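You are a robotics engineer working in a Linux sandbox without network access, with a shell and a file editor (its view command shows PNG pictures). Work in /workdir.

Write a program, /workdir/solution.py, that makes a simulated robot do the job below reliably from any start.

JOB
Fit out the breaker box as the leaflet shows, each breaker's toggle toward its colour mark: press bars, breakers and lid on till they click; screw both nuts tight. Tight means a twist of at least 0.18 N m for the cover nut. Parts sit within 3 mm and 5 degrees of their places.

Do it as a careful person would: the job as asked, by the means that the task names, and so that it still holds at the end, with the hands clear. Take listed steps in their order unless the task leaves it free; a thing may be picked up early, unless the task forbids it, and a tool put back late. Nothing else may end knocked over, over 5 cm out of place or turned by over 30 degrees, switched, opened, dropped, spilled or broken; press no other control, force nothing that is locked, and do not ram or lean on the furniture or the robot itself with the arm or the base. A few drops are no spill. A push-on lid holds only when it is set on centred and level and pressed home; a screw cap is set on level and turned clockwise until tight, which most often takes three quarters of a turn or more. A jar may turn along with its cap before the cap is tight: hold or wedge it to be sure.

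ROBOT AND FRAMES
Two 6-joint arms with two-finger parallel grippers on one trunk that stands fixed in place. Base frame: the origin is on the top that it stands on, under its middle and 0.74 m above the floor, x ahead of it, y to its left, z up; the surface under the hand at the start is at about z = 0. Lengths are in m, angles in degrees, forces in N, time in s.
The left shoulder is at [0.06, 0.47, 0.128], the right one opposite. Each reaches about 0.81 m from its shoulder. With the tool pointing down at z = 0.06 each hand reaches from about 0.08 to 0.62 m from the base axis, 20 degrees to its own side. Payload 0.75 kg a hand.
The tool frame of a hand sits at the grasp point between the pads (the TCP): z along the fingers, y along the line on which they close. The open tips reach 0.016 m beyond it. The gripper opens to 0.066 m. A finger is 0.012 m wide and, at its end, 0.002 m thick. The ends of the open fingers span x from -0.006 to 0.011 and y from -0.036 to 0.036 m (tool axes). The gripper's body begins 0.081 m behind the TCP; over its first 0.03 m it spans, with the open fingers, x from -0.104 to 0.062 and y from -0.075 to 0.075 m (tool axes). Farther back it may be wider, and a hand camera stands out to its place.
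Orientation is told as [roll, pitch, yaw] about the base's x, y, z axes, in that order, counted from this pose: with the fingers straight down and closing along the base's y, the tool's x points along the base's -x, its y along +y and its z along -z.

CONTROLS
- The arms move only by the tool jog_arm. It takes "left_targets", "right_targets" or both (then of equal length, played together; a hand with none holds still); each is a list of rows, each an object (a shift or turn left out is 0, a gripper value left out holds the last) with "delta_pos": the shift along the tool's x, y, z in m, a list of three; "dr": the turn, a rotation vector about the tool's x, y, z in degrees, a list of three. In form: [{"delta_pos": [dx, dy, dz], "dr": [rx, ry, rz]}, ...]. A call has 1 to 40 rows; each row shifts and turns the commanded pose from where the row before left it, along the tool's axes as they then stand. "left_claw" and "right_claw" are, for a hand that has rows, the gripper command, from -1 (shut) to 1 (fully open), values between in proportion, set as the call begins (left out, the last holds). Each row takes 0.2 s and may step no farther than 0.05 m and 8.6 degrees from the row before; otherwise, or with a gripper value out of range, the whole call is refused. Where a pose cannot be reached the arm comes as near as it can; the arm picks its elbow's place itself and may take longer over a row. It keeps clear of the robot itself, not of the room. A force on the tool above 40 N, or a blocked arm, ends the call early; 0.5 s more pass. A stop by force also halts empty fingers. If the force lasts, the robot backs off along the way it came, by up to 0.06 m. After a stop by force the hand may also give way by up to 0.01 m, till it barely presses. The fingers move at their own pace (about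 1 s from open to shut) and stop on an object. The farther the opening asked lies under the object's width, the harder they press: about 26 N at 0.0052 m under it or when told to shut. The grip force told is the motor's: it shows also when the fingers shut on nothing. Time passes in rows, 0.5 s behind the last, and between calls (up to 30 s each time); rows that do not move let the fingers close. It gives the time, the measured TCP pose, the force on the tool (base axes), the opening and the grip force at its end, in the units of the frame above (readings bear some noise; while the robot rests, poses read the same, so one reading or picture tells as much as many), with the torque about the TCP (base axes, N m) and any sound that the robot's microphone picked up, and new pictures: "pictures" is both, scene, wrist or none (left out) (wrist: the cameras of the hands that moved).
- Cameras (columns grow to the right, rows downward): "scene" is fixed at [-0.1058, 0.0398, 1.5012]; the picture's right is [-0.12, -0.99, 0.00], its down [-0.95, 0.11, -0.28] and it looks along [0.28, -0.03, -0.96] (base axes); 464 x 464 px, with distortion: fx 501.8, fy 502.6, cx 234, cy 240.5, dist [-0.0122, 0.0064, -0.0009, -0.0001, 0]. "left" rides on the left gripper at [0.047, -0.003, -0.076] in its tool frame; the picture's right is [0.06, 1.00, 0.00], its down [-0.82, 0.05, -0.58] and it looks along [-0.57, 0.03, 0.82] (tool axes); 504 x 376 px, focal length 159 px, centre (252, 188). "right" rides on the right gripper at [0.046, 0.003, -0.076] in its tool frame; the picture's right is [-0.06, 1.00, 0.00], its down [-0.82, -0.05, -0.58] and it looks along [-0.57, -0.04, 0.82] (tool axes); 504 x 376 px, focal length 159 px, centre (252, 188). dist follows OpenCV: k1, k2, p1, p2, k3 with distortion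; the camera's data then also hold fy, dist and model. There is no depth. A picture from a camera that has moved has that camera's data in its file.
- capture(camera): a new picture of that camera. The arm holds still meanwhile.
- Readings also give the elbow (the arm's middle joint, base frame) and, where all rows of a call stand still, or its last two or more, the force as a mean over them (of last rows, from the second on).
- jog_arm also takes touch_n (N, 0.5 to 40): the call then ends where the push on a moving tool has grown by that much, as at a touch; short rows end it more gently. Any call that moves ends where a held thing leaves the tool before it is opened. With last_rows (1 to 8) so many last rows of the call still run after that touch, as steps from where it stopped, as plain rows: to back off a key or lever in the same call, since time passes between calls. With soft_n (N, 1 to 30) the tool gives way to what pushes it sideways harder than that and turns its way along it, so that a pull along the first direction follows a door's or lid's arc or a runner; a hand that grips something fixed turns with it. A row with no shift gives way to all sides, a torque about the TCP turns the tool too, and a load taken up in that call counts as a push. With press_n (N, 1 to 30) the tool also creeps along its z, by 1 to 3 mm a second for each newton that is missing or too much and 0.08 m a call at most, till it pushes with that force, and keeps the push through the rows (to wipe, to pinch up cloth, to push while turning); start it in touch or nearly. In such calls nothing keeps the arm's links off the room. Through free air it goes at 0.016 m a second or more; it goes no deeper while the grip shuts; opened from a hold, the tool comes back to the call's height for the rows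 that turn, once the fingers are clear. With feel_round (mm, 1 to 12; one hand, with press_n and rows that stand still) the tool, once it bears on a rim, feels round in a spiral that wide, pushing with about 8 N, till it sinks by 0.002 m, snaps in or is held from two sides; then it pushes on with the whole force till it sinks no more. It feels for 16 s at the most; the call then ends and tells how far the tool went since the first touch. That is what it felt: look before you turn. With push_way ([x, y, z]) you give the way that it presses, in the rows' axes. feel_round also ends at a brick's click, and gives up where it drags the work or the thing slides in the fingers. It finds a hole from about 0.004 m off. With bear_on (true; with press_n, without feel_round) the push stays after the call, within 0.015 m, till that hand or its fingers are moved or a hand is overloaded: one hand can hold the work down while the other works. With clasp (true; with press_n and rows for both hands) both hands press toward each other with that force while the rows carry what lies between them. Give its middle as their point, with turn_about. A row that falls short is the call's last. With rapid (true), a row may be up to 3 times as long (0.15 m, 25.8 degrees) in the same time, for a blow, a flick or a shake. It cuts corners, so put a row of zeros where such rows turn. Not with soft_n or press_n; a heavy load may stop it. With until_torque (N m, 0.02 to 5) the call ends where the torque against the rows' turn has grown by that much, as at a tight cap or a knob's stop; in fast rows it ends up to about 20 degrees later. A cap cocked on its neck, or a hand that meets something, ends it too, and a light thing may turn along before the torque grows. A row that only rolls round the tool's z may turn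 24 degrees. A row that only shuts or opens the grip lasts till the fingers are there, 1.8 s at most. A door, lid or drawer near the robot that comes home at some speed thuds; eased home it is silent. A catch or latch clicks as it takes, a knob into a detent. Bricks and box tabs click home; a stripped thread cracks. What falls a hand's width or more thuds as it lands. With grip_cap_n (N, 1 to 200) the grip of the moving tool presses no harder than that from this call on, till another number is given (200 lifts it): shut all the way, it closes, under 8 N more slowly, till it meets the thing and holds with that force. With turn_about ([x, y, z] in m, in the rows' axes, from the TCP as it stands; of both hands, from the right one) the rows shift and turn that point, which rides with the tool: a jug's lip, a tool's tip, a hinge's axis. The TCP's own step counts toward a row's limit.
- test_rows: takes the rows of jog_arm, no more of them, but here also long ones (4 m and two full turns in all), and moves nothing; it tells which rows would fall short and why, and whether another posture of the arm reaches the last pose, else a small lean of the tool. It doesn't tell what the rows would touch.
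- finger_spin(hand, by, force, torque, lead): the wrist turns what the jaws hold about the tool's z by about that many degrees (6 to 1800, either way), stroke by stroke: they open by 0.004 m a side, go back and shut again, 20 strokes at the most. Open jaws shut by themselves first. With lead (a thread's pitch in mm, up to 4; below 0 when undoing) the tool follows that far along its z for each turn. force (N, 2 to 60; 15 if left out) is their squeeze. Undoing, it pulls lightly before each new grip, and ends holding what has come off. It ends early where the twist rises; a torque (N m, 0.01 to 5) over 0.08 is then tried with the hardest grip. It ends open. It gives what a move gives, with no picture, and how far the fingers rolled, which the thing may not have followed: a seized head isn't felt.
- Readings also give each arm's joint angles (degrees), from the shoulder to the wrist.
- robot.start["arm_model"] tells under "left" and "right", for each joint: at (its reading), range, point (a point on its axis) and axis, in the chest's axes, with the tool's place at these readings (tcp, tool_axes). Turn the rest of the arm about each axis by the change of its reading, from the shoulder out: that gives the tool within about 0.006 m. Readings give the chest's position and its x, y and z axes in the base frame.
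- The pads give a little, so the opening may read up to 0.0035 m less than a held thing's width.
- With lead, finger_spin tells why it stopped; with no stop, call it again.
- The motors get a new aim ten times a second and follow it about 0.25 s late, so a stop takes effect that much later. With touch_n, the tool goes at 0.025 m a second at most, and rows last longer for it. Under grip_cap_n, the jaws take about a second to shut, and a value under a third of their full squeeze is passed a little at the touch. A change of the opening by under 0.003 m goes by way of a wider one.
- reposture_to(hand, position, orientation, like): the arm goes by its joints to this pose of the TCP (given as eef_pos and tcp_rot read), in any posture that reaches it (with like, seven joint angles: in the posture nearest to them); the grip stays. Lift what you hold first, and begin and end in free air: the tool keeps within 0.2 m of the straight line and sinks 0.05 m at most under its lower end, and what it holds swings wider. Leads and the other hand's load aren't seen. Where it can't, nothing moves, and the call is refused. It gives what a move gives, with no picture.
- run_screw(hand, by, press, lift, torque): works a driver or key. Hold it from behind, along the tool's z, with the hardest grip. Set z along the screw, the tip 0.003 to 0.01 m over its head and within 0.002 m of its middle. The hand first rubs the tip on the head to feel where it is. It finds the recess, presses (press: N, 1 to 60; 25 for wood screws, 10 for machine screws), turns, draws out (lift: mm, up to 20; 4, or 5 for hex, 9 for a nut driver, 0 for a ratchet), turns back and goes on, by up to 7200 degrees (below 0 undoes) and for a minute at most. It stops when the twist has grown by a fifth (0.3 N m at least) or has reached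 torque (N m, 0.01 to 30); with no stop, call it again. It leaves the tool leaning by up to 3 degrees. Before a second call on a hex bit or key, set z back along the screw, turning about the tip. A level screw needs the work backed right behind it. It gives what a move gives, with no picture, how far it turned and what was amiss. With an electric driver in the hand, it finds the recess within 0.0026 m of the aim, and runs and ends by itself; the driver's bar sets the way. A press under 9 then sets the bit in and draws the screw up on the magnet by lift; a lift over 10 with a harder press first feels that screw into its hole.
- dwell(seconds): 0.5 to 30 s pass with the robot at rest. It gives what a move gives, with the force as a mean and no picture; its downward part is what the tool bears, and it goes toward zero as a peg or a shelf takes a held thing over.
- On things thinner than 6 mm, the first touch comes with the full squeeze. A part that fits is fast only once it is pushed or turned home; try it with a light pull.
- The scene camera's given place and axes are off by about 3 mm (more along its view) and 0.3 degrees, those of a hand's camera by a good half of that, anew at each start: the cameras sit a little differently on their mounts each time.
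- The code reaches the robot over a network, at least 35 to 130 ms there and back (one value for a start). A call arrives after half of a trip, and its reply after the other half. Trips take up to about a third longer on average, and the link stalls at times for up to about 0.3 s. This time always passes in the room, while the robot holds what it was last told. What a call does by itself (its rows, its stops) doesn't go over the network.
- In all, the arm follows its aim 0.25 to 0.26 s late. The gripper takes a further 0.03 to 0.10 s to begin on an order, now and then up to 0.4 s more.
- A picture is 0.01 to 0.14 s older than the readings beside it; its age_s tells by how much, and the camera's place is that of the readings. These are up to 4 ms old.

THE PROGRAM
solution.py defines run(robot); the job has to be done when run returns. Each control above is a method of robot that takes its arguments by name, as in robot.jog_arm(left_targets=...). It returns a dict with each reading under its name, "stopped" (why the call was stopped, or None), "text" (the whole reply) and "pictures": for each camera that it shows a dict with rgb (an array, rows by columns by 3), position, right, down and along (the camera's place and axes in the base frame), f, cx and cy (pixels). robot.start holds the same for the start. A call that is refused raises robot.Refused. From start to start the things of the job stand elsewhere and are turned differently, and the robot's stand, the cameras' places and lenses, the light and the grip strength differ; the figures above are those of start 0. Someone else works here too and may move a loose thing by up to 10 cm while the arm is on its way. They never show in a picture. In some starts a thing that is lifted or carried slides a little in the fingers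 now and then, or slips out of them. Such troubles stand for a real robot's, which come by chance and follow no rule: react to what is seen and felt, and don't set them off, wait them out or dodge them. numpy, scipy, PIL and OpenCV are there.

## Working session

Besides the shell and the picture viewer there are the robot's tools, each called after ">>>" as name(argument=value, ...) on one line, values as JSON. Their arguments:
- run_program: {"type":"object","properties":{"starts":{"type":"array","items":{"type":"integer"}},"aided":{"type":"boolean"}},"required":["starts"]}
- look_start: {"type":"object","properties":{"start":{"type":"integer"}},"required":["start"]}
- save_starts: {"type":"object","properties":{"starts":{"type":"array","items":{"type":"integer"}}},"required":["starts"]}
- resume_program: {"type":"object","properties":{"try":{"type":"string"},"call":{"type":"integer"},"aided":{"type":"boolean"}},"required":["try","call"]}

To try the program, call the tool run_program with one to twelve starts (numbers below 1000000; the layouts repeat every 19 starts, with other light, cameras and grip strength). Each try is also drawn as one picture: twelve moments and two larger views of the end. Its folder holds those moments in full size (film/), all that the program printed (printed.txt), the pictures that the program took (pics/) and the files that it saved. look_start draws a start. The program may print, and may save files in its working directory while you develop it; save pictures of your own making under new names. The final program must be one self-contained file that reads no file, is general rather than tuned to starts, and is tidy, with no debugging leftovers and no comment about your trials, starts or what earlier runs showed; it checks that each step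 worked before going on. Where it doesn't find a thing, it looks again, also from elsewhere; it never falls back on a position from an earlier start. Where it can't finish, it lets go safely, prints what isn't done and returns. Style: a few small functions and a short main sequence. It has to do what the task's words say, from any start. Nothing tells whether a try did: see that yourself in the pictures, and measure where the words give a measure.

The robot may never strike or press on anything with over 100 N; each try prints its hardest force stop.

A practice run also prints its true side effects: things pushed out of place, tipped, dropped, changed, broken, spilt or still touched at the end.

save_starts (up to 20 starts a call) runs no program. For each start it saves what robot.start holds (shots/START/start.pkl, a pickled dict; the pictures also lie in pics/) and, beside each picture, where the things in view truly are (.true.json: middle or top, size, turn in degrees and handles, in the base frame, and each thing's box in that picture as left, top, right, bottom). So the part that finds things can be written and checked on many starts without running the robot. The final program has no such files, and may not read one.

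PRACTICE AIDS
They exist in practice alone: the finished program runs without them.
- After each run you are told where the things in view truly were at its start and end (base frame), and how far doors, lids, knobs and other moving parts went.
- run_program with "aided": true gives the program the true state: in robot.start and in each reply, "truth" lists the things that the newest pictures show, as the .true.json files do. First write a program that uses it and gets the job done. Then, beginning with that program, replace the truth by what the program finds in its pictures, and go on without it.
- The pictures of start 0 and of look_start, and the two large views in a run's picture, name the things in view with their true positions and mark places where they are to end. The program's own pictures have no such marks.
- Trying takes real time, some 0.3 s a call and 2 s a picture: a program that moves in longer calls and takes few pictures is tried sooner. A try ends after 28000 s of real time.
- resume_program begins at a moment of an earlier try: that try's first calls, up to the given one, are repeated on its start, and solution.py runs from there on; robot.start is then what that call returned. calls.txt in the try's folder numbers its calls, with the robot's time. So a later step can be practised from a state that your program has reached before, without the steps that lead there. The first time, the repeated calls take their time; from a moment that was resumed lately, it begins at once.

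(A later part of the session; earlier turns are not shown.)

```bash
cd /workdir && cat src/e_arm.py src/f_plan.py
```

```text
# ---------------------------------------------------------------- an arm that learns its own errors

# What is learnt: joint offsets, joint slack, sag of shoulder and elbow, camera mount, place of the base.
OFFSETS, SLACK, SAG, MOUNT, BASE = slice(0, 6), slice(6, 12), slice(12, 14), slice(14, 20), slice(20, 23)
DOUBT = np.r_[np.radians([2, 1.5, 2, 3, 3, 3, .05, .06, .12, .1, .12, .15, .5, .5]),
              [1.3 * MM] * 3, np.radians([.25] * 3), 7 * MM, 7 * MM, 1 * MM]
FINGER = MM * np.array([(11, 0, 14), (0.5, 0, 14), (11, 2.5, 14), (0.5, 2.5, 14), (-21, 7, -62), (-21, 24, -62),
                        (20, 5, -42), (20, 22, -42)])
KNUCKLE = MM * np.array([(x, y, z) for x, z in ((21, -42), (28, -47), (29, -62), (20, -80), (-16, -80), (-16, -62))
                         for y in (7, 25)])
FULL_GAP = 0.066
GIVE = np.radians([0.1, 0.2, 0.1, 0.6, 0.6, 0.6])  # how far each joint yields to 1 N m


class Arm:
    """Poses are true tool poses in the frame in which the box is known."""

    def __init__(self, robot, name):
        start = robot.start
        self.robot, self.name = robot, name
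        self.shoulder = np.add(start["arm_model"][name]["point"][1], start["chest position"])
        self.side = np.sign(self.shoulder[1])
        self.errors, self.doubt = np.zeros(len(DOUBT)), np.diag(DOUBT ** 2)
        self.play = np.zeros(6)  # how far each joint's command lies beyond its reading in free air
        self.strain = np.zeros(6)  # and how much farther while the tool pushes
        self.mount = shift(46.5 * MM, -2.9 * MM * self.side, -75.4 * MM) @ turn(-35.1, 0, 90 - 3.45 * self.side)
        self.read(start)

    def read(self, reply):
        self.reply, self.gap = reply, reply[self.name + "_finger_gap"]
        read = shift(*reply[self.name + "_eef_pos"]) @ turn(*reply[self.name + "_tcp_rot"]) @ DOWN
        self.q = joints_for(self.shoulder, read)

    # -- calibration

    @staticmethod
    def joint_errors(q, errors):
        levers = np.array([0.6 * np.sin(q[1] + 0.2) + 0.4 * np.cos(q[1] + q[2]), np.cos(q[1] + q[2])]) - 0.8
        return errors[OFFSETS] + errors[SLACK] + np.r_[0, errors[SAG] * levers, 0, 0, 0]

    def tool(self, errors=None):
        errors = self.errors if errors is None else errors
        return chain(self.shoulder + errors[BASE], self.q + self.joint_errors(self.q, errors))[-1]

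    def camera(self, errors=None):
        errors = self.errors if errors is None else errors
        return self.tool(errors) @ nudged(self.mount, errors[MOUNT])

    def joints(self, T):
        """The readings at which the tool truly is at T."""
        q = joints_for(self.shoulder + self.errors[BASE], T)
        return q - self.joint_errors(q - self.errors[OFFSETS], self.errors)

    def look(self):
        picture = self.reply["pictures"].get(self.name) or self.robot.capture(camera=self.name)["pictures"][self.name]
        return self.aim(View(picture))

    def aim(self, view):
        """Give a picture the camera's pose and blank out the fingers."""
        view.pose, view.hidden = self.camera(), np.zeros_like(view.hidden)
        for side, piece in itertools.product((-1, 1), (FINGER, KNUCKLE)):
            uv, _ = view.project(place(self.tool(), (piece + [0, self.gap / 2, 0]) * [1, side, 1]))
            cv2.fillConvexPoly(view.hidden, cv2.convexHull(uv.clip(-3000, 3000).round().astype(np.int32)), 1)
        view.hidden = cv2.dilate(view.hidden, np.ones((7, 7)))
        return view

    def sight_rates(self, origin):
        """How a fixed frame seems to move, in this camera's picture, for each error of the arm."""
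        camera = self.camera()
        return np.array([step_between(origin, camera @ inv(self.camera(self.errors + d)) @ origin)
                         for d in np.eye(len(DOUBT)) * 1e-5]).T / 1e-5

    def learn(self, rates, step, cov):
        """Kalman update from the posterior (step, cov) of a fit whose prior came from these rates."""
        prior = rates @ self.doubt @ rates.T
        gain = self.doubt @ rates.T @ np.linalg.inv(prior)
        self.errors = self.errors + gain @ step
        self.doubt = self.doubt - gain @ (prior - cov) @ gain.T

    def forget_slack(self, moved):
        kept = np.ones(len(DOUBT))
        kept[SLACK] = np.exp(-np.degrees(np.abs(moved).max()) / 25)
        self.errors = self.errors * kept
        self.doubt = self.doubt * np.outer(kept, kept) + np.diag((1 - kept ** 2) * DOUBT ** 2)

    # -- motion

    def play_limits(self, q):
        """The play at which each joint starts to move backward, and forward, against its friction."""
        radius = np.hypot(*chain(np.zeros(3), q)[4][:2, 3])
        return (np.radians([-0.15, 0.35 - 4.9 * radius, -0.5, -0.15, -0.3, -0.2]),
                np.radians([0.15, 0.15, 0.5, 0.15, 0.25, 0.2]))

    def jog(self, commands, touching=False, **options):
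        """Send commanded poses, counted from self.command(), as rows; keep track of the play."""
        before, start = self.q, self.command()
        rows = [inv(A) @ B for A, B in zip([start] + commands, commands)]
        if "claw" in options:
            options[self.name + "_claw"] = options.pop("claw")
        options[self.name + "_targets"] = [
            {"delta_pos": D[:3, 3].tolist(), "dr": Rotation.from_matrix(D[:3, :3]).as_rotvec(degrees=True).tolist()}
            for D in rows]
        self.read(self.robot.jog_arm(**options))
        beyond = joints_for(self.shoulder, commands[-1]) - self.q
        self.play = np.clip(beyond, *self.play_limits(self.q))
        self.strain = (beyond - self.play) * (touching and not self.reply["stopped"])
        self.forget_slack(self.q - before)
        return self.reply

    def command(self):
        return chain(self.shoulder, self.q + self.play + self.strain)[-1]

    def commands_along(self, poses, pushes):
        """Commanded poses that take the tool through these poses while it pushes down with these forces."""
        q, play, commands = self.q, self.play, []
        for T, push in zip(poses, pushes):
            goal = self.joints(T)
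            backward, forward = self.play_limits(goal)
            share = np.clip(np.abs(goal - q) / np.radians(0.1), 0, 1)
            q, play = goal, play + share * (np.where(goal > q, forward, backward) - play)
            commands.append(chain(self.shoulder, q + play - push * GIVE * jacobian(self.shoulder, q)[2])[-1])
        return commands

    def follow(self, poses, rest=0, pushes=0.0, **options):
        commands = []
        for command in self.commands_along(poses, np.ones(len(poses)) * pushes):
            commands += line(commands[-1] if commands else self.command(), command, 0.048, 8.4)
        commands += commands[-1:] * rest
        while len(commands) > 40:
            start = self.command()
            reply = self.jog(commands[:36], **{**options, "pictures": "none"})
            if reply["stopped"]:
                return reply
            commands = line(self.command(), commands[36], 0.048, 8.4) + commands[37:]
        return self.jog(commands, **options)

    def move(self, T, step=0.03, **options):
        return self.follow(line(self.tool(), T, step, 7), **options)

    def settle(self, T, within=0.5 * MM, tries=6, tilt=0.6):
        """Creep up on T until the readings say that the tool is there; its height matters least."""
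        tolerance = np.r_[within, within, 2 * MM, np.radians([tilt] * 3)]
        for _ in range(tries):
            error = step_between(self.tool(), T) / tolerance
            if np.abs(error).max() < 1:
                return True
            rates = jacobian(self.shoulder, self.q) / tolerance[:, None]
            steps = np.linalg.solve(rates.T @ rates + np.eye(6) / np.radians(0.3) ** 2, rates.T @ error)
            self.follow([nudged(self.tool(), rates @ steps * tolerance)] if np.abs(error).max() < 3 else [T])
        return False

    def travel(self, T, height, **options):
        """Up to the given height, across, and down to T."""
        here = self.tool()
        high = [raised(P, max(0.0, height - P[2, 3])) for P in (here, T)]
        poses = line(here, high[0], 0.025, 7) + self.crossing(*high) + line(high[1], T, 0.025, 7)
        return self.follow([self.within_reach(P) for P in poses[:-1]] + [T], **options)

    def crossing(self, A, B):
        """A straight way from A to B on which the wrist rolls the way that its range allows."""
        ends = []
        for P in (A, B):
            axis = np.cross(-UP, P[:3, 2])
            lean = unit(axis) * np.arccos(np.clip(-P[2, 2], -1, 1))
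            yaw = heading(nudged(P, np.r_[0, 0, 0, -lean]) @ inv(DOWN))
            q = np.degrees(self.joints(P))
            ends.append(np.r_[P[:3, 3], lean, yaw + 360 * np.round((q[0] - q[5] - yaw) / 360)])
        change = ends[1] - ends[0]
        count = int(max(np.linalg.norm(change[:3]) / 0.03, np.hypot(np.degrees(np.linalg.norm(change[3:6])), change[6]) / 7)) + 1
        return [nudged(turn(z=e[6]) @ DOWN, e[:6]) for e in np.linspace(*ends, count + 1)[1:]]

    def stretch(self, T):
        return np.linalg.norm(T[:3, 3] - HAND * T[:3, 2] - self.shoulder)

    def within_reach(self, T, limit=0.59):
        """T, leant away from the shoulder as far as it takes to reach it."""
        axis = unit(np.cross(T[:3, 2], T[:3, 3] - self.shoulder))
        for _ in range(45):
            if self.stretch(T) <= limit:
                break
            T = nudged(T, np.r_[0, 0, 0, np.radians(1) * axis])
        return T

    def grip(self, gap, **options):
        return self.jog([self.command()] * 3, claw=float(np.clip(2 * gap / FULL_GAP - 1, -1, 1)), **options)


def line(A, B, step, angle):
    """Poses from A (left out) to B, no farther apart than step and angle."""
    distance, turned = apart(A, B)
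    count = int(max(distance / step, turned / angle)) + 1
    return [nudged(A, step_between(A, B) * (k + 1) / count) for k in range(count)]


# ---------------------------------------------------------------- parts, room for the hand, grips

PAD = MM * np.array([5.5, 0.0, 7.0])  # the middle between the pads, in the tool's frame


def cloud(x, y, z, spacing):
    """Points on the faces of a cuboid given by ranges in mm."""
    axes = [np.linspace(a, b, int(np.ceil((b - a) / spacing)) + 1) for a, b in (x, y, z)]
    grid = np.stack(np.meshgrid(*axes), -1).reshape(-1, 3)
    return MM * grid[((grid == grid.min(0)) | (grid == grid.max(0))).any(1)]


FINGER_POINTS = np.concatenate([cloud((0.5 - 21 * k, 11 + 12 * k), (5 * k, 2.5 + 20 * k), (15 - 65 * k,) * 2, 6 + 10 * k)
                                for k in (0, 0.06, 0.12, 0.2, 0.3, 0.42, 0.55, 0.7, 0.85, 1, 1.2)])
HAND_POINTS = np.concatenate([cloud((-22, 26), (-75, 75), (-100, -81), 15), cloud((-104, -30), (-24, 24), (-135, -98), 15),
                              cloud((36, 62), (-12, 12), (-90, -70), 12), cloud((-25, 28), (-32, 32), (-230, -100), 25)])


def hand_points(gap):
    finger = FINGER_POINTS + [0, gap / 2, 0]
    return np.concatenate([finger, finger * [1, -1, 1], HAND_POINTS])


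def clearance(points, bodies, enough=0.02):
    """How near the points come to the table or to one of the bodies."""
    least = min(enough, points[:, 2].min())
    for shape, T in bodies:
        local = place(inv(T), points)
        local = local[np.all((local > shape.low - enough) & (local < shape.high + enough), 1)]
        if len(local):
            heights = local @ shape.normals.T - shape.offsets
            least = min(least, np.maximum.reduceat(heights, shape.firsts, 1).min())
    return least


class Grip:
    """A way to hold a part: the tool's pose in the part's frame, and the width between the pads."""

    def __init__(self, point, yaw, lean, width, spare, cost=0.0):
        self.tool = shift(*MM * np.array(point)) @ turn(z=yaw) @ turn(y=lean) @ DOWN @ shift(*-PAD)
        self.lean, self.width, self.cost = lean, width * MM, cost + (lean / 25) ** 2
        self.opening = min(FULL_GAP, (width + 2 * spare) * MM)


def grips(point, width, spare, yaws=(90, -90), most=50, cost=0.0):
    return [Grip(point, yaw, lean, width, spare, cost) for yaw in yaws for lean in range(-most, most + 1, 5)]


class Part:
    """A loose thing; seat is its place in the box's frame, turns are the yaws that leave it looking the same."""

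    def __init__(self, name, shape, seat, holds, turns=(0, 180)):
        self.name, self.shape, self.seat, self.grips, self.turns = name, shape, seat, holds, turns
        self.pose, self.fitted = None, False


def strain(arm, T):
    """How awkward the pose is for the arm: 0 for easy, infinite for out of reach."""
    q, stretch = arm.joints(T), arm.stretch(T)
    if stretch > 0.597 or (q < JOINT_RANGE[0]).any() or (q > JOINT_RANGE[1]).any() or q[4] < 0.3 or abs(q[3]) > 1.6:
        return np.inf
    return (max(0.0, stretch - 0.55) / 0.03) ** 2 + (max(0.0, abs(q[5]) - 2.4) / 0.4) ** 2


def grip_cost(arm, grip, part_pose, bodies, spare=None):
    """The cost of standing at a part with this grip, and of rising from there."""
    T = part_pose @ grip.tool
    cost = strain(arm, T) + 0.3 * strain(arm, raised(T, 0.035))
    if cost < np.inf:
        room = clearance(place(T, hand_points(grip.opening if spare is None else grip.width + 2 * spare)), bodies)
        cost += np.inf if room < 0.5 * MM else (4 * MM / room) ** 2
    return cost
```

```bash
cd /workdir && for f in dv.py dv2.py exp.py exp2.py exp3.py; do echo "#### $f"; cat $f; done
```

```text
#### dv.py
import pickle,json,time,glob
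for f in ['a_geom','b_solid','c_vision','d_shapes']: exec(open(f'/workdir/src/{f}.py').read())
exec(open('/workdir/models_dev.py').read())
from PIL import Image
np.set_printoptions(suppress=True,linewidth=200,precision=2)
SH={'left':np.array([.06,.47,.128]),'right':np.array([.06,-.47,.128])}
def reading(r,h): return shift(*r[h+'_eef_pos'])@turn(*r[h+'_tcp_rot'])@DOWN
def darkmask(v):
    m=(cv2.blur(v.rgb.max(2),(3,3))<70).astype(np.uint8);m=cv2.morphologyEx(m,cv2.MORPH_OPEN,np.ones((5,5)))
    n,l=cv2.connectedComponents(m);keep=[k for k in set(l[-1]) if k>0]
    v.hidden=cv2.dilate(np.isin(l,keep).astype(np.float32),np.ones((7,7)));return v
def overlay(v,bodies,others=(),S=3,crop=None,rot=True,dots=True):
    im=cv2.resize(v.rgb,None,fx=S,fy=S,interpolation=cv2.INTER_CUBIC).clip(0,255).astype(np.uint8)
    f=edge_matches(v,list(bodies),list(others),2,1.,2.)
    if f is not None:
        uv=v.project(f[0])[0]
        for (a,b),c in zip((uv+.5)*S,f[2][:,f[2].shape[1]//2]):
            if dots: im[int(b)-1:int(b)+1,int(a)-1:int(a)+1]=(0,255,0) if c>.4 else (255,0,255)
        if crop=='auto': crop=(*np.maximum(uv.min(0)-12,0).astype(int),*(uv.max(0)+12).astype(int))
    if crop and crop!='auto': im=im[crop[1]*S:crop[3]*S,crop[0]*S:crop[2]*S]
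    return im[::-1,::-1] if rot else im
def render(v,bodies):
    uv=np.stack(np.meshgrid(np.arange(v.size[0]),np.arange(v.size[1])),-1).astype(float)
    return cast(v,bodies,uv)[0].clip(0,255).astype(np.uint8)
def sheet(ims,out='v/a.png',W=1800):
    x=y=h=0;pos=[]
    for m in ims:
        if x+m.shape[1]>W and x:x=0;y+=h+4;h=0
        pos.append((x,y));x+=m.shape[1]+4;h=max(h,m.shape[0])
    S=Image.new('RGB',(max(p[0]+m.shape[1] for p,m in zip(pos,ims)),y+h))
    for p,m in zip(pos,ims):S.paste(Image.fromarray(np.ascontiguousarray(m)),p)
    S.save(out)
def relocate(v,T_fit,T_true): v.pose=T_true@inv(T_fit)@v.pose
def calib(mk,P,items,free,iters=4,reach=(4,3,2,2,2,2),sd=3.,pose_prior=spread(20,10),verbose=True):
    """items: list of [view, pose, others]; mk(P)->Shape"""
    P=dict(P)
    for it in range(iters):
        S=mk(P);E=S.edges;dE=[(mk({**P,k:P[k]+.01}).edges-E)/.01 for k in free];n=len(free)
        H=np.eye(n)/sd**2;g=np.zeros(n);parts=[];sc=[]
        for item in items:
            v,T,oth=item[:3];f=edge_matches(v,[(S,T)],list(oth),reach[it],1.,2.)
            if f is None: parts.append(None);continue
            pts,nr,cur=f;loc=place(inv(T),pts);d=E[:,1]-E[:,0]
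            t=np.clip(((loc[:,None]-E[None,:,0])*d).sum(2)/(d*d).sum(1),0,1)
            k=np.linalg.norm(E[None,:,0]+t[...,None]*d-loc[:,None],axis=2).argmin(1);t=t[np.arange(len(k)),k][:,None]
            J=pixel_rates(v,pts,nr,T[:3,3]);A=np.array([(((D[k,0]*(1-t)+D[k,1]*t)@T[:3,:3].T)*J[:,:3]).sum(1) for D in dE]).T
            pk,h=peaks_near(cur,np.zeros(len(k)),reach[it]*1.2);w=h**2*np.exp(-.5*(pk/reach[it]/1.2)**2)/10
            pp=item[3] if len(item)>3 else pose_prior
            Hp=np.linalg.inv((J.T*w)@J+np.linalg.inv(pp));C=(J.T*w)@A;b=J.T@(w*pk)
            H+=(A.T*w)@A-C.T@Hp@C;g+=A.T@(w*pk)-C.T@Hp@b;parts.append((Hp,C,b));sc.append(cur[:,cur.shape[1]//2].mean())
        x=np.linalg.solve(H,g)
        for k,dx in zip(free,x):P[k]+=dx
        for item,p in zip(items,parts):
            if p:item[1]=nudged(item[1],p[0]@(p[2]-p[1]@x))
    if verbose:print('score',np.array(sc));print(', '.join('%s=%.2f(%.2f)'%(k,P[k],s) for k,s in zip(free,np.sqrt(np.diag(np.linalg.inv(H))))))
    return P
def asview(d):
    v=View.__new__(View);v.__dict__.update(d);return v
#### dv2.py
exec(open('/workdir/dv.py').read().replace("'d_shapes']","'d_shapes','e_arm','f_plan']").replace("exec(open('/workdir/models_dev.py').read())","exec(open('/workdir/models_dev.py').read())"))
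def locate(arm,view,bodies,others=()):
    G=shift(*arm.tool()[:3,3]);rates=arm.sight_rates(G);prior=rates@arm.doubt@rates.T
    wide=np.sqrt(np.trace(prior[3:,3:]))>np.radians(1.2)
    f=Fit(view,[(s,inv(G)@T) for s,T in bodies],G,prior,others,passes=((28,3.),(12,2.),(5,1.),(2,1.)) if wide else ((5,1.),(2,1.)))
    s=step_between(G,f.pose)
    if f.score>.3: arm.learn(rates,s,f.cov);arm.aim(view)
    return f,s
#### exp.py
exec(open('/workdir/dv2.py').read())
I4=np.eye(4)
def make_parts():
    bar=grips((0,0,18.5),12,6)+grips((0,0,18.5),56,5,(0,180),cost=1.5)
    P=[Part('earth terminal bar',bar_shape((30,80,28)),shift(-.068,.05,.004),bar),Part('neutral terminal bar',bar_shape((32,52,105)),shift(-.068,-.05,.004),bar)]
    nose=grips((0,0,55),45,8)
    P.append(Part('main breaker block',breaker_shape(WHITE,(-9.1,9.1)),shift(0,3.5*PITCH*MM,RAIL_SEAT*MM),nose,(0,)))
    for k,c in enumerate(MARKS): P.append(Part({BLUE:'twenty',RED:'ten',YELLOW:'sixteen'}[c]+' amp breaker',breaker_shape(c),shift(0,(2-k)*PITCH*MM,RAIL_SEAT*MM),nose,(0,)))
    P.append(Part('busbar comb',COMB,shift(.04,0,(RAIL_SEAT+43.7-10.1)*MM),grips((0,0,21),6,4)))
    P.append(Part('breaker box cover',COVER,shift(0,0,COVER_SEAT*MM),grips((0,0,68),52.4,7)))
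    for s in(1,-1): P.append(Part('cover nut',NUT,shift(0,s*STUD_Y*MM,.0706),grips((0,0,11),25,8,range(0,360,30)),(0,)))
    P.append(Part('window lid',LID,shift(0,0,(COVER_SEAT+72.6-7.2)*MM),grips((0,0,18),12,6)))
    return P
def tpose(t,shape):
    return shift(*t['centre'])@turn(z=t['yaw']+90)@shift(z=-t['size'][2]/2)
class W: pass
def fmt(s): return '%s %s'%((s[:3]*1e3).round(1),np.degrees(s[3:]).round(1))
def setup(robot):
    w=W();w.robot=robot;w.arms={h:Arm(robot,h) for h in SH};w.parts=make_parts()
    w.arms['left'].travel(shift(.25,.45,.2)@DOWN,.2);r=w.arms['right'].travel(shift(.25,-.45,.2)@DOWN,.2,pictures='scene')
    tr=list(r['truth']);c=[t for t in tr if t['name']=='busbar comb'][0]['centre'];w.box=shift(c[0]-.195,c[1],.009)
    for p in w.parts:
        t=[t for t in tr if t['name']==p.name][0];tr.remove(t);p.pose=tpose(t,p.shape)
    w.fixed=[(BOX,w.box),(BOARD,w.box),(HOLDER,w.box@shift(.195,0,.002)),(Shape(block((0,300),260,(-60,0),LABEL,frame=shift(.263,0,-.009)@turn(y=-60))),w.box)]
    return w
def bodies(w,skip=None): return w.fixed+[(p.shape,p.pose) for p in w.parts if p is not skip]
def see_box(w,a,v,held=None):
    grp=[(BOX,w.box)]+[(p.shape,p.pose) for p in w.parts if p.fitted and 0]
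    oth=[b for b in bodies(w,held) if b[0] is not BOX]+([(held.shape,held.pose)] if held else [])
    f,s=locate(a,v,grp,oth[:2]+oth[3:]);print('   box %.2f n%d'%(f.score,f.count),fmt(s));return f
def calibrate(w,h):
    a=w.arms[h];s=-a.side
    for az,tilt,side in [(0,0,10),(90,20,0),(-80,-25,0),(0,25,20)]:
        T=w.box@shift(z=.01)@turn(z=az*s)@turn(x=side*s)@turn(y=-tilt)@DOWN@shift(-.025,0,-.11)
        a.travel(a.within_reach(T),.16);see_box(w,a,a.look())
def park(w,h): a=w.arms[h];a.travel(shift(.25,.45*a.side,.2)@DOWN,.2)
def plan(w,p,hands=('left','right'),only=None):
    best=[];B=bodies(w,p)
    for h in hands:
        a=w.arms[h]
        for g in p.grips:
            if only and not only(g): continue
            c=grip_cost(a,g,p.pose,B)
            if c<np.inf:
                for t in p.turns:
                    goal=w.box@p.seat@turn(z=t);best.append((c+g.cost+grip_cost(a,g,goal,B,2*MM),h,g,goal))
    best.sort(key=lambda b:b[0]);c,h,g,goal=best[0];print(p.name,'plan',h,'cost %.1f'%c,'lean',g.lean,'width',g.width,'yaw %.0f'%heading(goal@g.tool@inv(DOWN)));return w.arms[h],g,goal
def say(a,tag):
    r=a.reply;extra={k:v for k,v in r.items() if not k.startswith(('left','right','chest','text','pictures','truth','clock')) and v}
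    print('  ',tag,'t%.1f'%r['clock'],'F',r[a.name+'_ft_force'],'gap',a.gap,r[a.name+'_gripper_force'],extra)
def look_part(w,a,p,prior,held=False):
    v=a.look();f=Fit(v,[(p.shape,I4)],p.pose,prior,[b for b in bodies(w,p)]);print('   fit %.2f n%d'%(f.score,f.count),fmt(step_between(p.pose,f.pose)));p.pose=f.pose;return v,f
def pick(w,a,p,g):
    a.travel(raised(p.pose@g.tool,.05),.17,claw=1.);look_part(w,a,p,spread(3,(3,3,4)))
    T=p.pose@g.tool;a.move(raised(T,.022),claw=float(2*g.opening/FULL_GAP-1));a.settle(raised(T,.022),.001)
    a.move(T,.008);a.settle(T,.001,2);print('   at',fmt(step_between(T,a.tool())))
    a.grip(0);say(a,'shut');a.hold=inv(a.tool())@p.pose
    a.move(raised(a.tool(),.04),.01);say(a,'lifted');p.pose=a.tool()@a.hold;in_hand(w,a,p)
def in_hand(w,a,p,box=False):
    p.pose=a.tool()@a.hold;v=a.look()
    if box: see_box(w,a,v,p);p.pose=a.tool()@a.hold
    f=Fit(v,[(p.shape,I4)],p.pose,spread(1.5,2),bodies(w,p));print('   held %.2f n%d'%(f.score,f.count),fmt(step_between(p.pose,f.pose)));p.pose=f.pose;a.hold=inv(a.tool())@p.pose
def where(a,goal): return fmt(step_between(goal,a.tool()@a.hold))
def press(a,n,rows=5,**k):
    way=(a.tool()[:3,:3].T@-UP).tolist();return a.jog([a.command()]*rows,press_n=n,push_way=way,**k)
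def dump(w,name):
    pickle.dump(dict(arms={h:{k:v for k,v in a.__dict__.items() if k not in('robot','reply')} for h,a in w.arms.items()},parts=[(p.pose,p.fitted) for p in w.parts],box=w.box),open(name+'.pkl','wb'));print('== dump',name,'clock',max(a.reply['clock'] for a in w.arms.values()))
def load(robot,f):
    d=pickle.load(open('/workdir/runs/'+f,'rb'));w=W();w.robot=robot;w.arms={};w.parts=make_parts();w.box=d['box']
    for h in SH: a=w.arms[h]=Arm.__new__(Arm);a.__dict__.update(d['arms'][h]);a.robot=robot;a.read(robot.start)
    for p,(T,f) in zip(w.parts,d['parts']): p.pose,p.fitted=T,f
    w.fixed=[(BOX,w.box),(BOARD,w.box),(HOLDER,w.box@shift(.195,0,.002)),(Shape(block((0,300),260,(-60,0),LABEL,frame=shift(.263,0,-.009)@turn(y=-60))),w.box)]
    return w
def fit_in(w,p,lift,side=(0,0),force=15,look=.03,hands=('left','right'),only=None):
    a,g,goal=plan(w,p,hands,only)
    if getattr(w,'active',a) is not a: park(w,w.active.name)
    w.active=a;pick(w,a,p,g)
    tool=lambda h,s=(0,0):shift(s[0],s[1],h)@goal@inv(a.hold)
    a.travel(tool(look,side),.19);in_hand(w,a,p,True)
    a.move(tool(lift,side),.008);n=a.reply['clock'];ok=a.settle(tool(lift),.4*MM,8);print('   settled',ok,'%.1f'%(a.reply['clock']-n),where(a,goal))
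    a.move(tool(-.002),.002,touch_n=5);say(a,'down');print('   ',where(a,goal))
    press(a,force,10);say(a,'press');print('   ',where(a,goal))
    if 'click' not in a.reply['text']:
        press(a,force+5,5,feel_round=3);say(a,'feel');print('   ',where(a,goal),a.reply['text'][-300:])
    a.grip(g.width+.005);a.move(raised(a.tool(),.035),.01);a.grip(.066);p.pose=goal;p.fitted=True
    v=a.look();see_box(w,a,v);f=Fit(v,[(p.shape,I4)],goal,spread(2,2),bodies(w,p));print('   seated %.2f'%f.score,fmt(step_between(goal,f.pose)));p.pose=f.pose
    tr=[t for t in a.reply.get('truth',[]) if t['name']==p.name]
    if tr: print('   truth',min(tr,key=lambda t:np.linalg.norm(t['centre']-goal[:3,3])))
#### exp2.py
exec(open('/workdir/exp.py').read())
import traceback,builtins
LOG=open('log.txt','w',buffering=1)
def print(*a): builtins.print(*a,file=LOG)
MOVES=[];LOOKS=[]
_jog=Arm.jog
def jog(self,commands,touching=False,**o):
    m=dict(name=self.name,q0=self.q,play0=self.play,strain0=self.strain,cmds=np.array([joints_for(self.shoulder,c) for c in commands]),touching=touching,t0=self.reply['clock'])
    r=_jog(self,commands,touching,**o);m.update(q1=self.q,t1=r['clock'],stopped=r['stopped'],F=r[self.name+'_ft_force']);MOVES.append(m)
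    if r.get('heard'): print('      ** heard',r['heard'],'t%.1f'%r['clock']);self.sounds=getattr(self,'sounds',[])+[r['heard']]
    if r['stopped']: print('      ** stopped',r['stopped'])
    return r
Arm.jog=jog
def save(): pickle.dump(MOVES,open('moves.pkl','wb'))
def heard(a): return a.reply.get('heard') or ''
def off(a,goal): return step_between(goal,a.tool()@a.hold)
def Fz(a): return np.round(a.reply[a.name+'_ft_force'],0)
def shot(w,a,p,tag):
    r=w.robot.capture(camera=a.name);v=a.aim(View(r['pictures'][a.name]))
    if r.get('heard'): print('      ** heard in capture',r['heard'])
    d=dict(v.__dict__);d['rgb']=d['rgb'].astype(np.uint8);d['hidden']=d['hidden'].astype(np.uint8)
    pickle.dump(dict(view=d,tool=a.tool(),gap=a.gap,hand=a.name,hold=getattr(a,'hold',None),k=w.parts.index(p),poses=[q.pose for q in w.parts],box=w.box,truth=r.get('truth')),open(f'v_{w.parts.index(p)}_{tag}.pkl','wb'));return v
def held_prior(a,p,s=1.):
    R=a.tool()[:3,:3];B=np.kron(np.eye(2),R);return B@spread((s,.6,s),(.6,1.5*s,.6))@B.T
def in_hand(w,a,p,tag,box=False,s=1.,use=True):
    p.pose=a.tool()@a.hold;v=shot(w,a,p,tag)
    if box: see_box(w,a,v,p);p.pose=a.tool()@a.hold
    f=Fit(v,[(p.shape,I4)],p.pose,held_prior(a,p,s),bodies(w,p),passes=((4,1.),(2,1.)));print('   held %.2f n%d'%(f.score,f.count),fmt(step_between(p.pose,f.pose)))
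    if use: p.pose=f.pose;a.hold=inv(a.tool())@p.pose
def pick(w,a,p,g):
    a.travel(raised(p.pose@g.tool,.05),.17,claw=1.)
    v=shot(w,a,p,'before');f=Fit(v,[(p.shape,I4)],p.pose,spread(3,(3,3,4)),bodies(w,p));print('   fit %.2f n%d'%(f.score,f.count),fmt(step_between(p.pose,f.pose)));p.pose=f.pose
    T=p.pose@g.tool;a.move(raised(T,.024),claw=float(2*g.opening/FULL_GAP-1));a.settle(raised(T,.022),.0012,3)
    a.move(raised(T,.005),.008);a.move(T,.003);print('   at',fmt(step_between(T,a.tool())))
    a.grip(0);say(a,'shut');a.hold=inv(a.tool())@p.pose
    a.move(raised(a.tool(),.03 if p.name!='busbar comb' else .02),.01 if p.name!='busbar comb' else .004);a.move(raised(a.tool(),.04),.02);say(a,'lifted');in_hand(w,a,p,'lifted',s=1.5)
def relax(a): a.jog(line(a.command(),chain(a.shoulder,a.q+a.play*.5)[-1],.02,4)*1)
def insert(w,a,p,goal,rim,forces):
    tool=lambda h,s=(0,0):shift(s[0],s[1],h)@goal@inv(a.hold);a.sounds=[]
    for k,s in enumerate(MM*.9*np.array([(0,0),(0,0),(1,0),(-1,0),(0,1),(0,-1),(1,1),(-1,-1),(1,-1),(-1,1)])):
        a.move(tool(rim+.002,s),.004);ok=a.settle(tool(rim+.002,s),.5*MM,4);b=off(a,goal)
        way=line(tool(rim+.002,s),tool(rim-.0035,s),.0015,5)
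        a.follow(way,1,touching=True);e=off(a,goal)
        print('    peck',k,int(ok),fmt(b),'->',fmt(e),Fz(a))
        if e[2]>rim-.002 and not a.sounds:
            a.follow([tool(rim-.0035,e[:2])]*2,1,pushes=5,touching=True);e=off(a,goal);print('      more',fmt(e),Fz(a))
        if e[2]<rim-.002: break
        shot(w,a,p,f'rim{k}');relax(a);a.move(tool(rim+.007,s),.004)
        if k<2: in_hand(w,a,p,f'again{k}',True,.5)
    else: return False
    if not a.sounds: a.follow(line(a.tool(),tool(-.001,e[:2]),.002,5),1,touching=True);print('    down',fmt(off(a,goal)),Fz(a))
    for f in forces:
        if a.sounds: break
        a.follow([tool(0,off(a,goal)[:2])]*3,2,pushes=np.array([.6,.8,1])*f,touching=True);print('    push',f,fmt(off(a,goal)),Fz(a))
    return True
def spin_nut(w,a,p,goal):
    for k in range(4):
        r=w.robot.finger_spin(hand=a.name,by=540,force=15,torque=.25,lead=1.0);a.read(r);print('    spin',where(a,goal),r['text'].replace('\n',' | ')[:1500] if k<1 else '',{k:v for k,v in r.items() if not k.startswith(('left','right','chest','text','pictures','truth')) and v},[t for t in w.robot.capture(camera=a.name)['truth'] if t['name']==p.name])
        if r['stopped']: break
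def fit_in(w,p,rim,over=0.,side=(0,0),forces=(10,15,20,25,30),only=None,last=False):
    a,g,goal=plan(w,p,only=only)
    if getattr(w,'active',a) is not a: park(w,w.active.name)
    w.active=a;pick(w,a,p,g)
    tool=lambda h,s=(0,0):shift(s[0],s[1],h)@goal@inv(a.hold)
    a.travel(tool(max(over,rim)+.014,side),.2);in_hand(w,a,p,'over',True,.5)
    if over:
        a.settle(tool(over+.008,side),.001,3)
        if last: a.move(tool(.034,side),.008);in_hand(w,a,p,'mid',True,.5);a.settle(tool(.028,(0,.0003)),.5*MM,5);a.move(tool(rim+.006),.004)
        else: a.move(tool(rim+.006,side),.008)
    else: a.move(tool(rim+.006),.004)
    in_hand(w,a,p,'hover',True,.3,use=False)
    ok=insert(w,a,p,goal,rim,forces);shot(w,a,p,'in');relax(a)
    if p.name=='cover nut':
        if g.lean:
            a.grip(g.width+.008);a.move(raised(a.tool(),.035),.01);T=shift(*(a.tool()@a.hold)[:2,3]*0,0)@goal@shift(z=off(a,goal)[2]-.035)
            park(w,a.name);a=w.active=w.arms['left' if goal[1,3]>w.box[1,3] else 'right'];g=Grip((0,0,11),heading(inv(goal))+(-45)*a.side,0,25,8);T=T@g.tool
            a.travel(raised(T,.025),.2,claw=float(2*g.opening/FULL_GAP-1));a.settle(raised(T,.02),.0006);a.move(T,.004);a.hold=inv(g.tool)
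        spin_nut(w,a,p,goal)
    a.grip(g.width+.005);a.move(raised(a.tool(),.035),.01);a.grip(.066);p.pose=goal;p.fitted=True
    v=shot(w,a,p,'left');see_box(w,a,v);f=Fit(v,[(p.shape,I4)],goal,spread(2,2),bodies(w,p));print('   seated %.2f'%f.score,fmt(step_between(goal,f.pose)))
    tr=[t for t in w.robot.capture(camera='scene').get('truth',[]) if t['name']==p.name]
    if tr: t=min(tr,key=lambda t:np.linalg.norm(t['centre']-goal[:3,3]));print('   truth',np.round((t['centre']-goal[:3,3])*1e3)[:2],t['foot_top_z'],t['yaw'],t['tilt'],'OK' if ok else 'FAILED')
def do(w,k):
    p=w.parts[k]
    if k<2: fit_in(w,p,.005)
    elif k==2: fit_in(w,p,.0046,.022,(0,-.003))
    elif k<10: fit_in(w,p,.0046,.066,(0,-.003),last=k==9)
    elif k==10: fit_in(w,p,.0101,.02,forces=(10,15,20))
    elif k==11: fit_in(w,p,.0184,.073,forces=(8,))
    elif k<14: fit_in(w,p,.0154,forces=(5,))
    else: fit_in(w,p,.0072)
    dump(w,f'p{k}');save()
#### exp3.py
exec(open('/workdir/exp2.py').read())
TIP=np.array([.0057,0,.016])
def tru(w,p,goal):
    tr=[t for t in w.robot.capture(camera='scene').get('truth',[]) if t['name']==p.name]
    if tr: t=min(tr,key=lambda t:np.linalg.norm(t['centre']-goal[:3,3]));return np.round((t['centre']-goal[:3,3])*1e3),t['foot_top_z'],t['yaw'],t['tilt']
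def measure(w,a,p,goal,tag):
    v=shot(w,a,p,tag);see_box(w,a,v);f=Fit(v,[(p.shape,I4)],goal,spread(2,.3),bodies(w,p));print('   measured',tag,'%.2f'%f.score,fmt(step_between(goal,f.pose)),tru(w,p,goal))
def loose(w,p,rim,over=0.,side=(0,0)):
    a,g,goal=plan(w,p)
    if getattr(w,'active',a) is not a: park(w,w.active.name)
    w.active=a;pick(w,a,p,g)
    tool=lambda h,s=(0,0):shift(s[0],s[1],h)@goal@inv(a.hold)
    a.travel(tool(max(over,rim)+.014,side),.2);in_hand(w,a,p,'over',True,.3)
    a.move(tool(rim+.006,side),.006)
    for k in range(4):
        a.move(tool(rim+.002),.004);a.settle(tool(rim+.002),.5*MM,4);a.follow(line(tool(rim+.002),tool(.0018),.0015,5),1,touching=True);print('    peck',fmt(off(a,goal)),Fz(a))
        if off(a,goal)[2]<rim-.0015: break
    a.grip(g.width+.005);a.move(raised(a.tool(),.035),.01);a.grip(.066);p.pose=goal;p.fitted=True;measure(w,a,p,goal,'loose');return a,g,goal
def steps(a,ref,d,n,stop):
    T=a.tool();a.sounds=[]
    for k in range(1,n+1):
        a.follow([shift(*np.array(d)*MM*k)@T],2,touching=True);print('      ',k,fmt(step_between(ref,a.tool())),np.round(a.reply[a.name+'_mean force'],1))
        if any(stop in s for s in a.sounds): break
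def poke(w,a,p,goal,point,n=14):
    T=goal@shift(*MM*np.array(point));T=shift(*T[:3,3])@turn(z=-90*a.side)@DOWN@shift(*-TIP)
    a.travel(raised(T,.02),T[2,3]+.03,claw=-1.);a.settle(raised(T,.012),.0008,3);a.move(raised(T,.003),.003);print('    poke');steps(a,T,(0,0,-1),n,'snap');relax(a);a.move(raised(T,.035),.006);a.grip(.066);measure(w,a,p,goal,'poked')
    return T
def pull(w,a,p,g,goal):
    T=goal@g.tool;a.travel(raised(T,.02),T[2,3]+.03,claw=float(2*(g.width+.008)/FULL_GAP-1));a.settle(raised(T,.02),.0006,4);a.move(T,.004);a.sounds=[];a.grip(0);print('    pull');steps(a,a.tool(),(0,0,1.5),14,'pop');relax(a)
    a.grip(g.width+.006);a.move(raised(a.tool(),.035),.01);a.grip(.066);measure(w,a,p,goal,'pulled')
def shove(w,a,p,goal):
    T=goal@shift(.008,-.00875-.0053-.003 if len(p.shape.solids)<14 else -.0179-.0053-.003,.058);T=shift(*T[:3,3])@turn(z=90)@DOWN@shift(*-TIP)
    a.travel(raised(T,.02),T[2,3]+.03,claw=-1.);a.settle(raised(T,.02),.0008,3);a.move(T,.004);print('    shove');steps(a,T,(0,1,0),14,'pop');print('    back');a.move(T,.001);a.move(raised(T,.04),.006);a.grip(.066);measure(w,a,p,goal,'shoved')
def nut(w,k,mode):
    p=w.parts[k];a,g,goal=plan(w,p)
    if w.active is not a: park(w,w.active.name)
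    w.active=a;pick(w,a,p,g);goal=raised(goal,.0065)
    tool=lambda h,s=(0,0):shift(s[0],s[1],h)@goal@inv(a.hold)
    a.travel(tool(.025),.2);v=shot(w,a,p,'over');a.move(tool(.013),.004)
    for s in MM*np.array([(0,0),(0,0),(1.5,0),(-1.5,0),(0,1.5),(0,-1.5)]):
        a.move(tool(.012,s),.004);a.settle(tool(.011,s),.5*MM,4);a.follow(line(tool(.011,s),tool(.002,s),.0015,5),1,touching=True);print('    peck',fmt(off(a,goal)),Fz(a))
        if off(a,goal)[2]<.006: break
    a.grip(g.width+.008);a.move(raised(a.tool(),.03),.01);p.pose=goal;h='left' if k==12 else 'right'
    if h!=a.name: park(w,a.name);a=w.active=w.arms[h]
    T=shift(*goal[:3,3])@shift(z=.0135);T=T@turn(z=np.degrees(a.joints(T@DOWN)[0]))@DOWN
    a.travel(raised(T,.035),.2,claw=1.);v=shot(w,a,p,'on');f=Fit(v,[(p.shape,I4)],goal,spread((2,2,1),.5),bodies(w,p));print('   nut %.2f'%f.score,fmt(step_between(goal,f.pose)),tru(w,p,goal))
    if f.score>.3: T=shift(*step_between(goal,f.pose)[:2])@T
    a.move(raised(T,.022),claw=.1);a.settle(raised(T,.02),.0005);a.move(T,.004);a.settle(T,.0006,3);print('   at',fmt(step_between(T,a.tool())),np.degrees(a.q))
    for j in range(5):
        r=w.robot.finger_spin(hand=a.name,by=1800,force=mode,torque=.25,lead=1.0);a.read(r)
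        print('    spin',fmt(step_between(T,a.tool())),np.degrees(a.q[5]),r[a.name+'_torque'],a.gap,{k:v for k,v in r.items() if not k.startswith(('left','right','chest','text','pictures','truth','head')) and v},tru(w,p,goal))
        if r['stopped'] and 'room' not in r['stopped']: break
        if r['stopped']: a.grip(.036);a.move(raised(T,-.003),.004)
    if k==12:
        a.grip(.036);a.move(raised(T,-.005),.004);a.grip(0);print('    twist test')
        for j in range(16):
            r=w.robot.jog_arm(**{a.name+'_targets':[dict(dr=[0,0,3.]),{},{}]});a.read(r);print('      ',j,np.degrees(a.q[5]).round(1),r[a.name+'_torque'],r.get('heard') or '',tru(w,p,goal)[2] if j%3==0 else '')
    a.grip(.036);a.move(raised(a.tool(),.04),.01)
```

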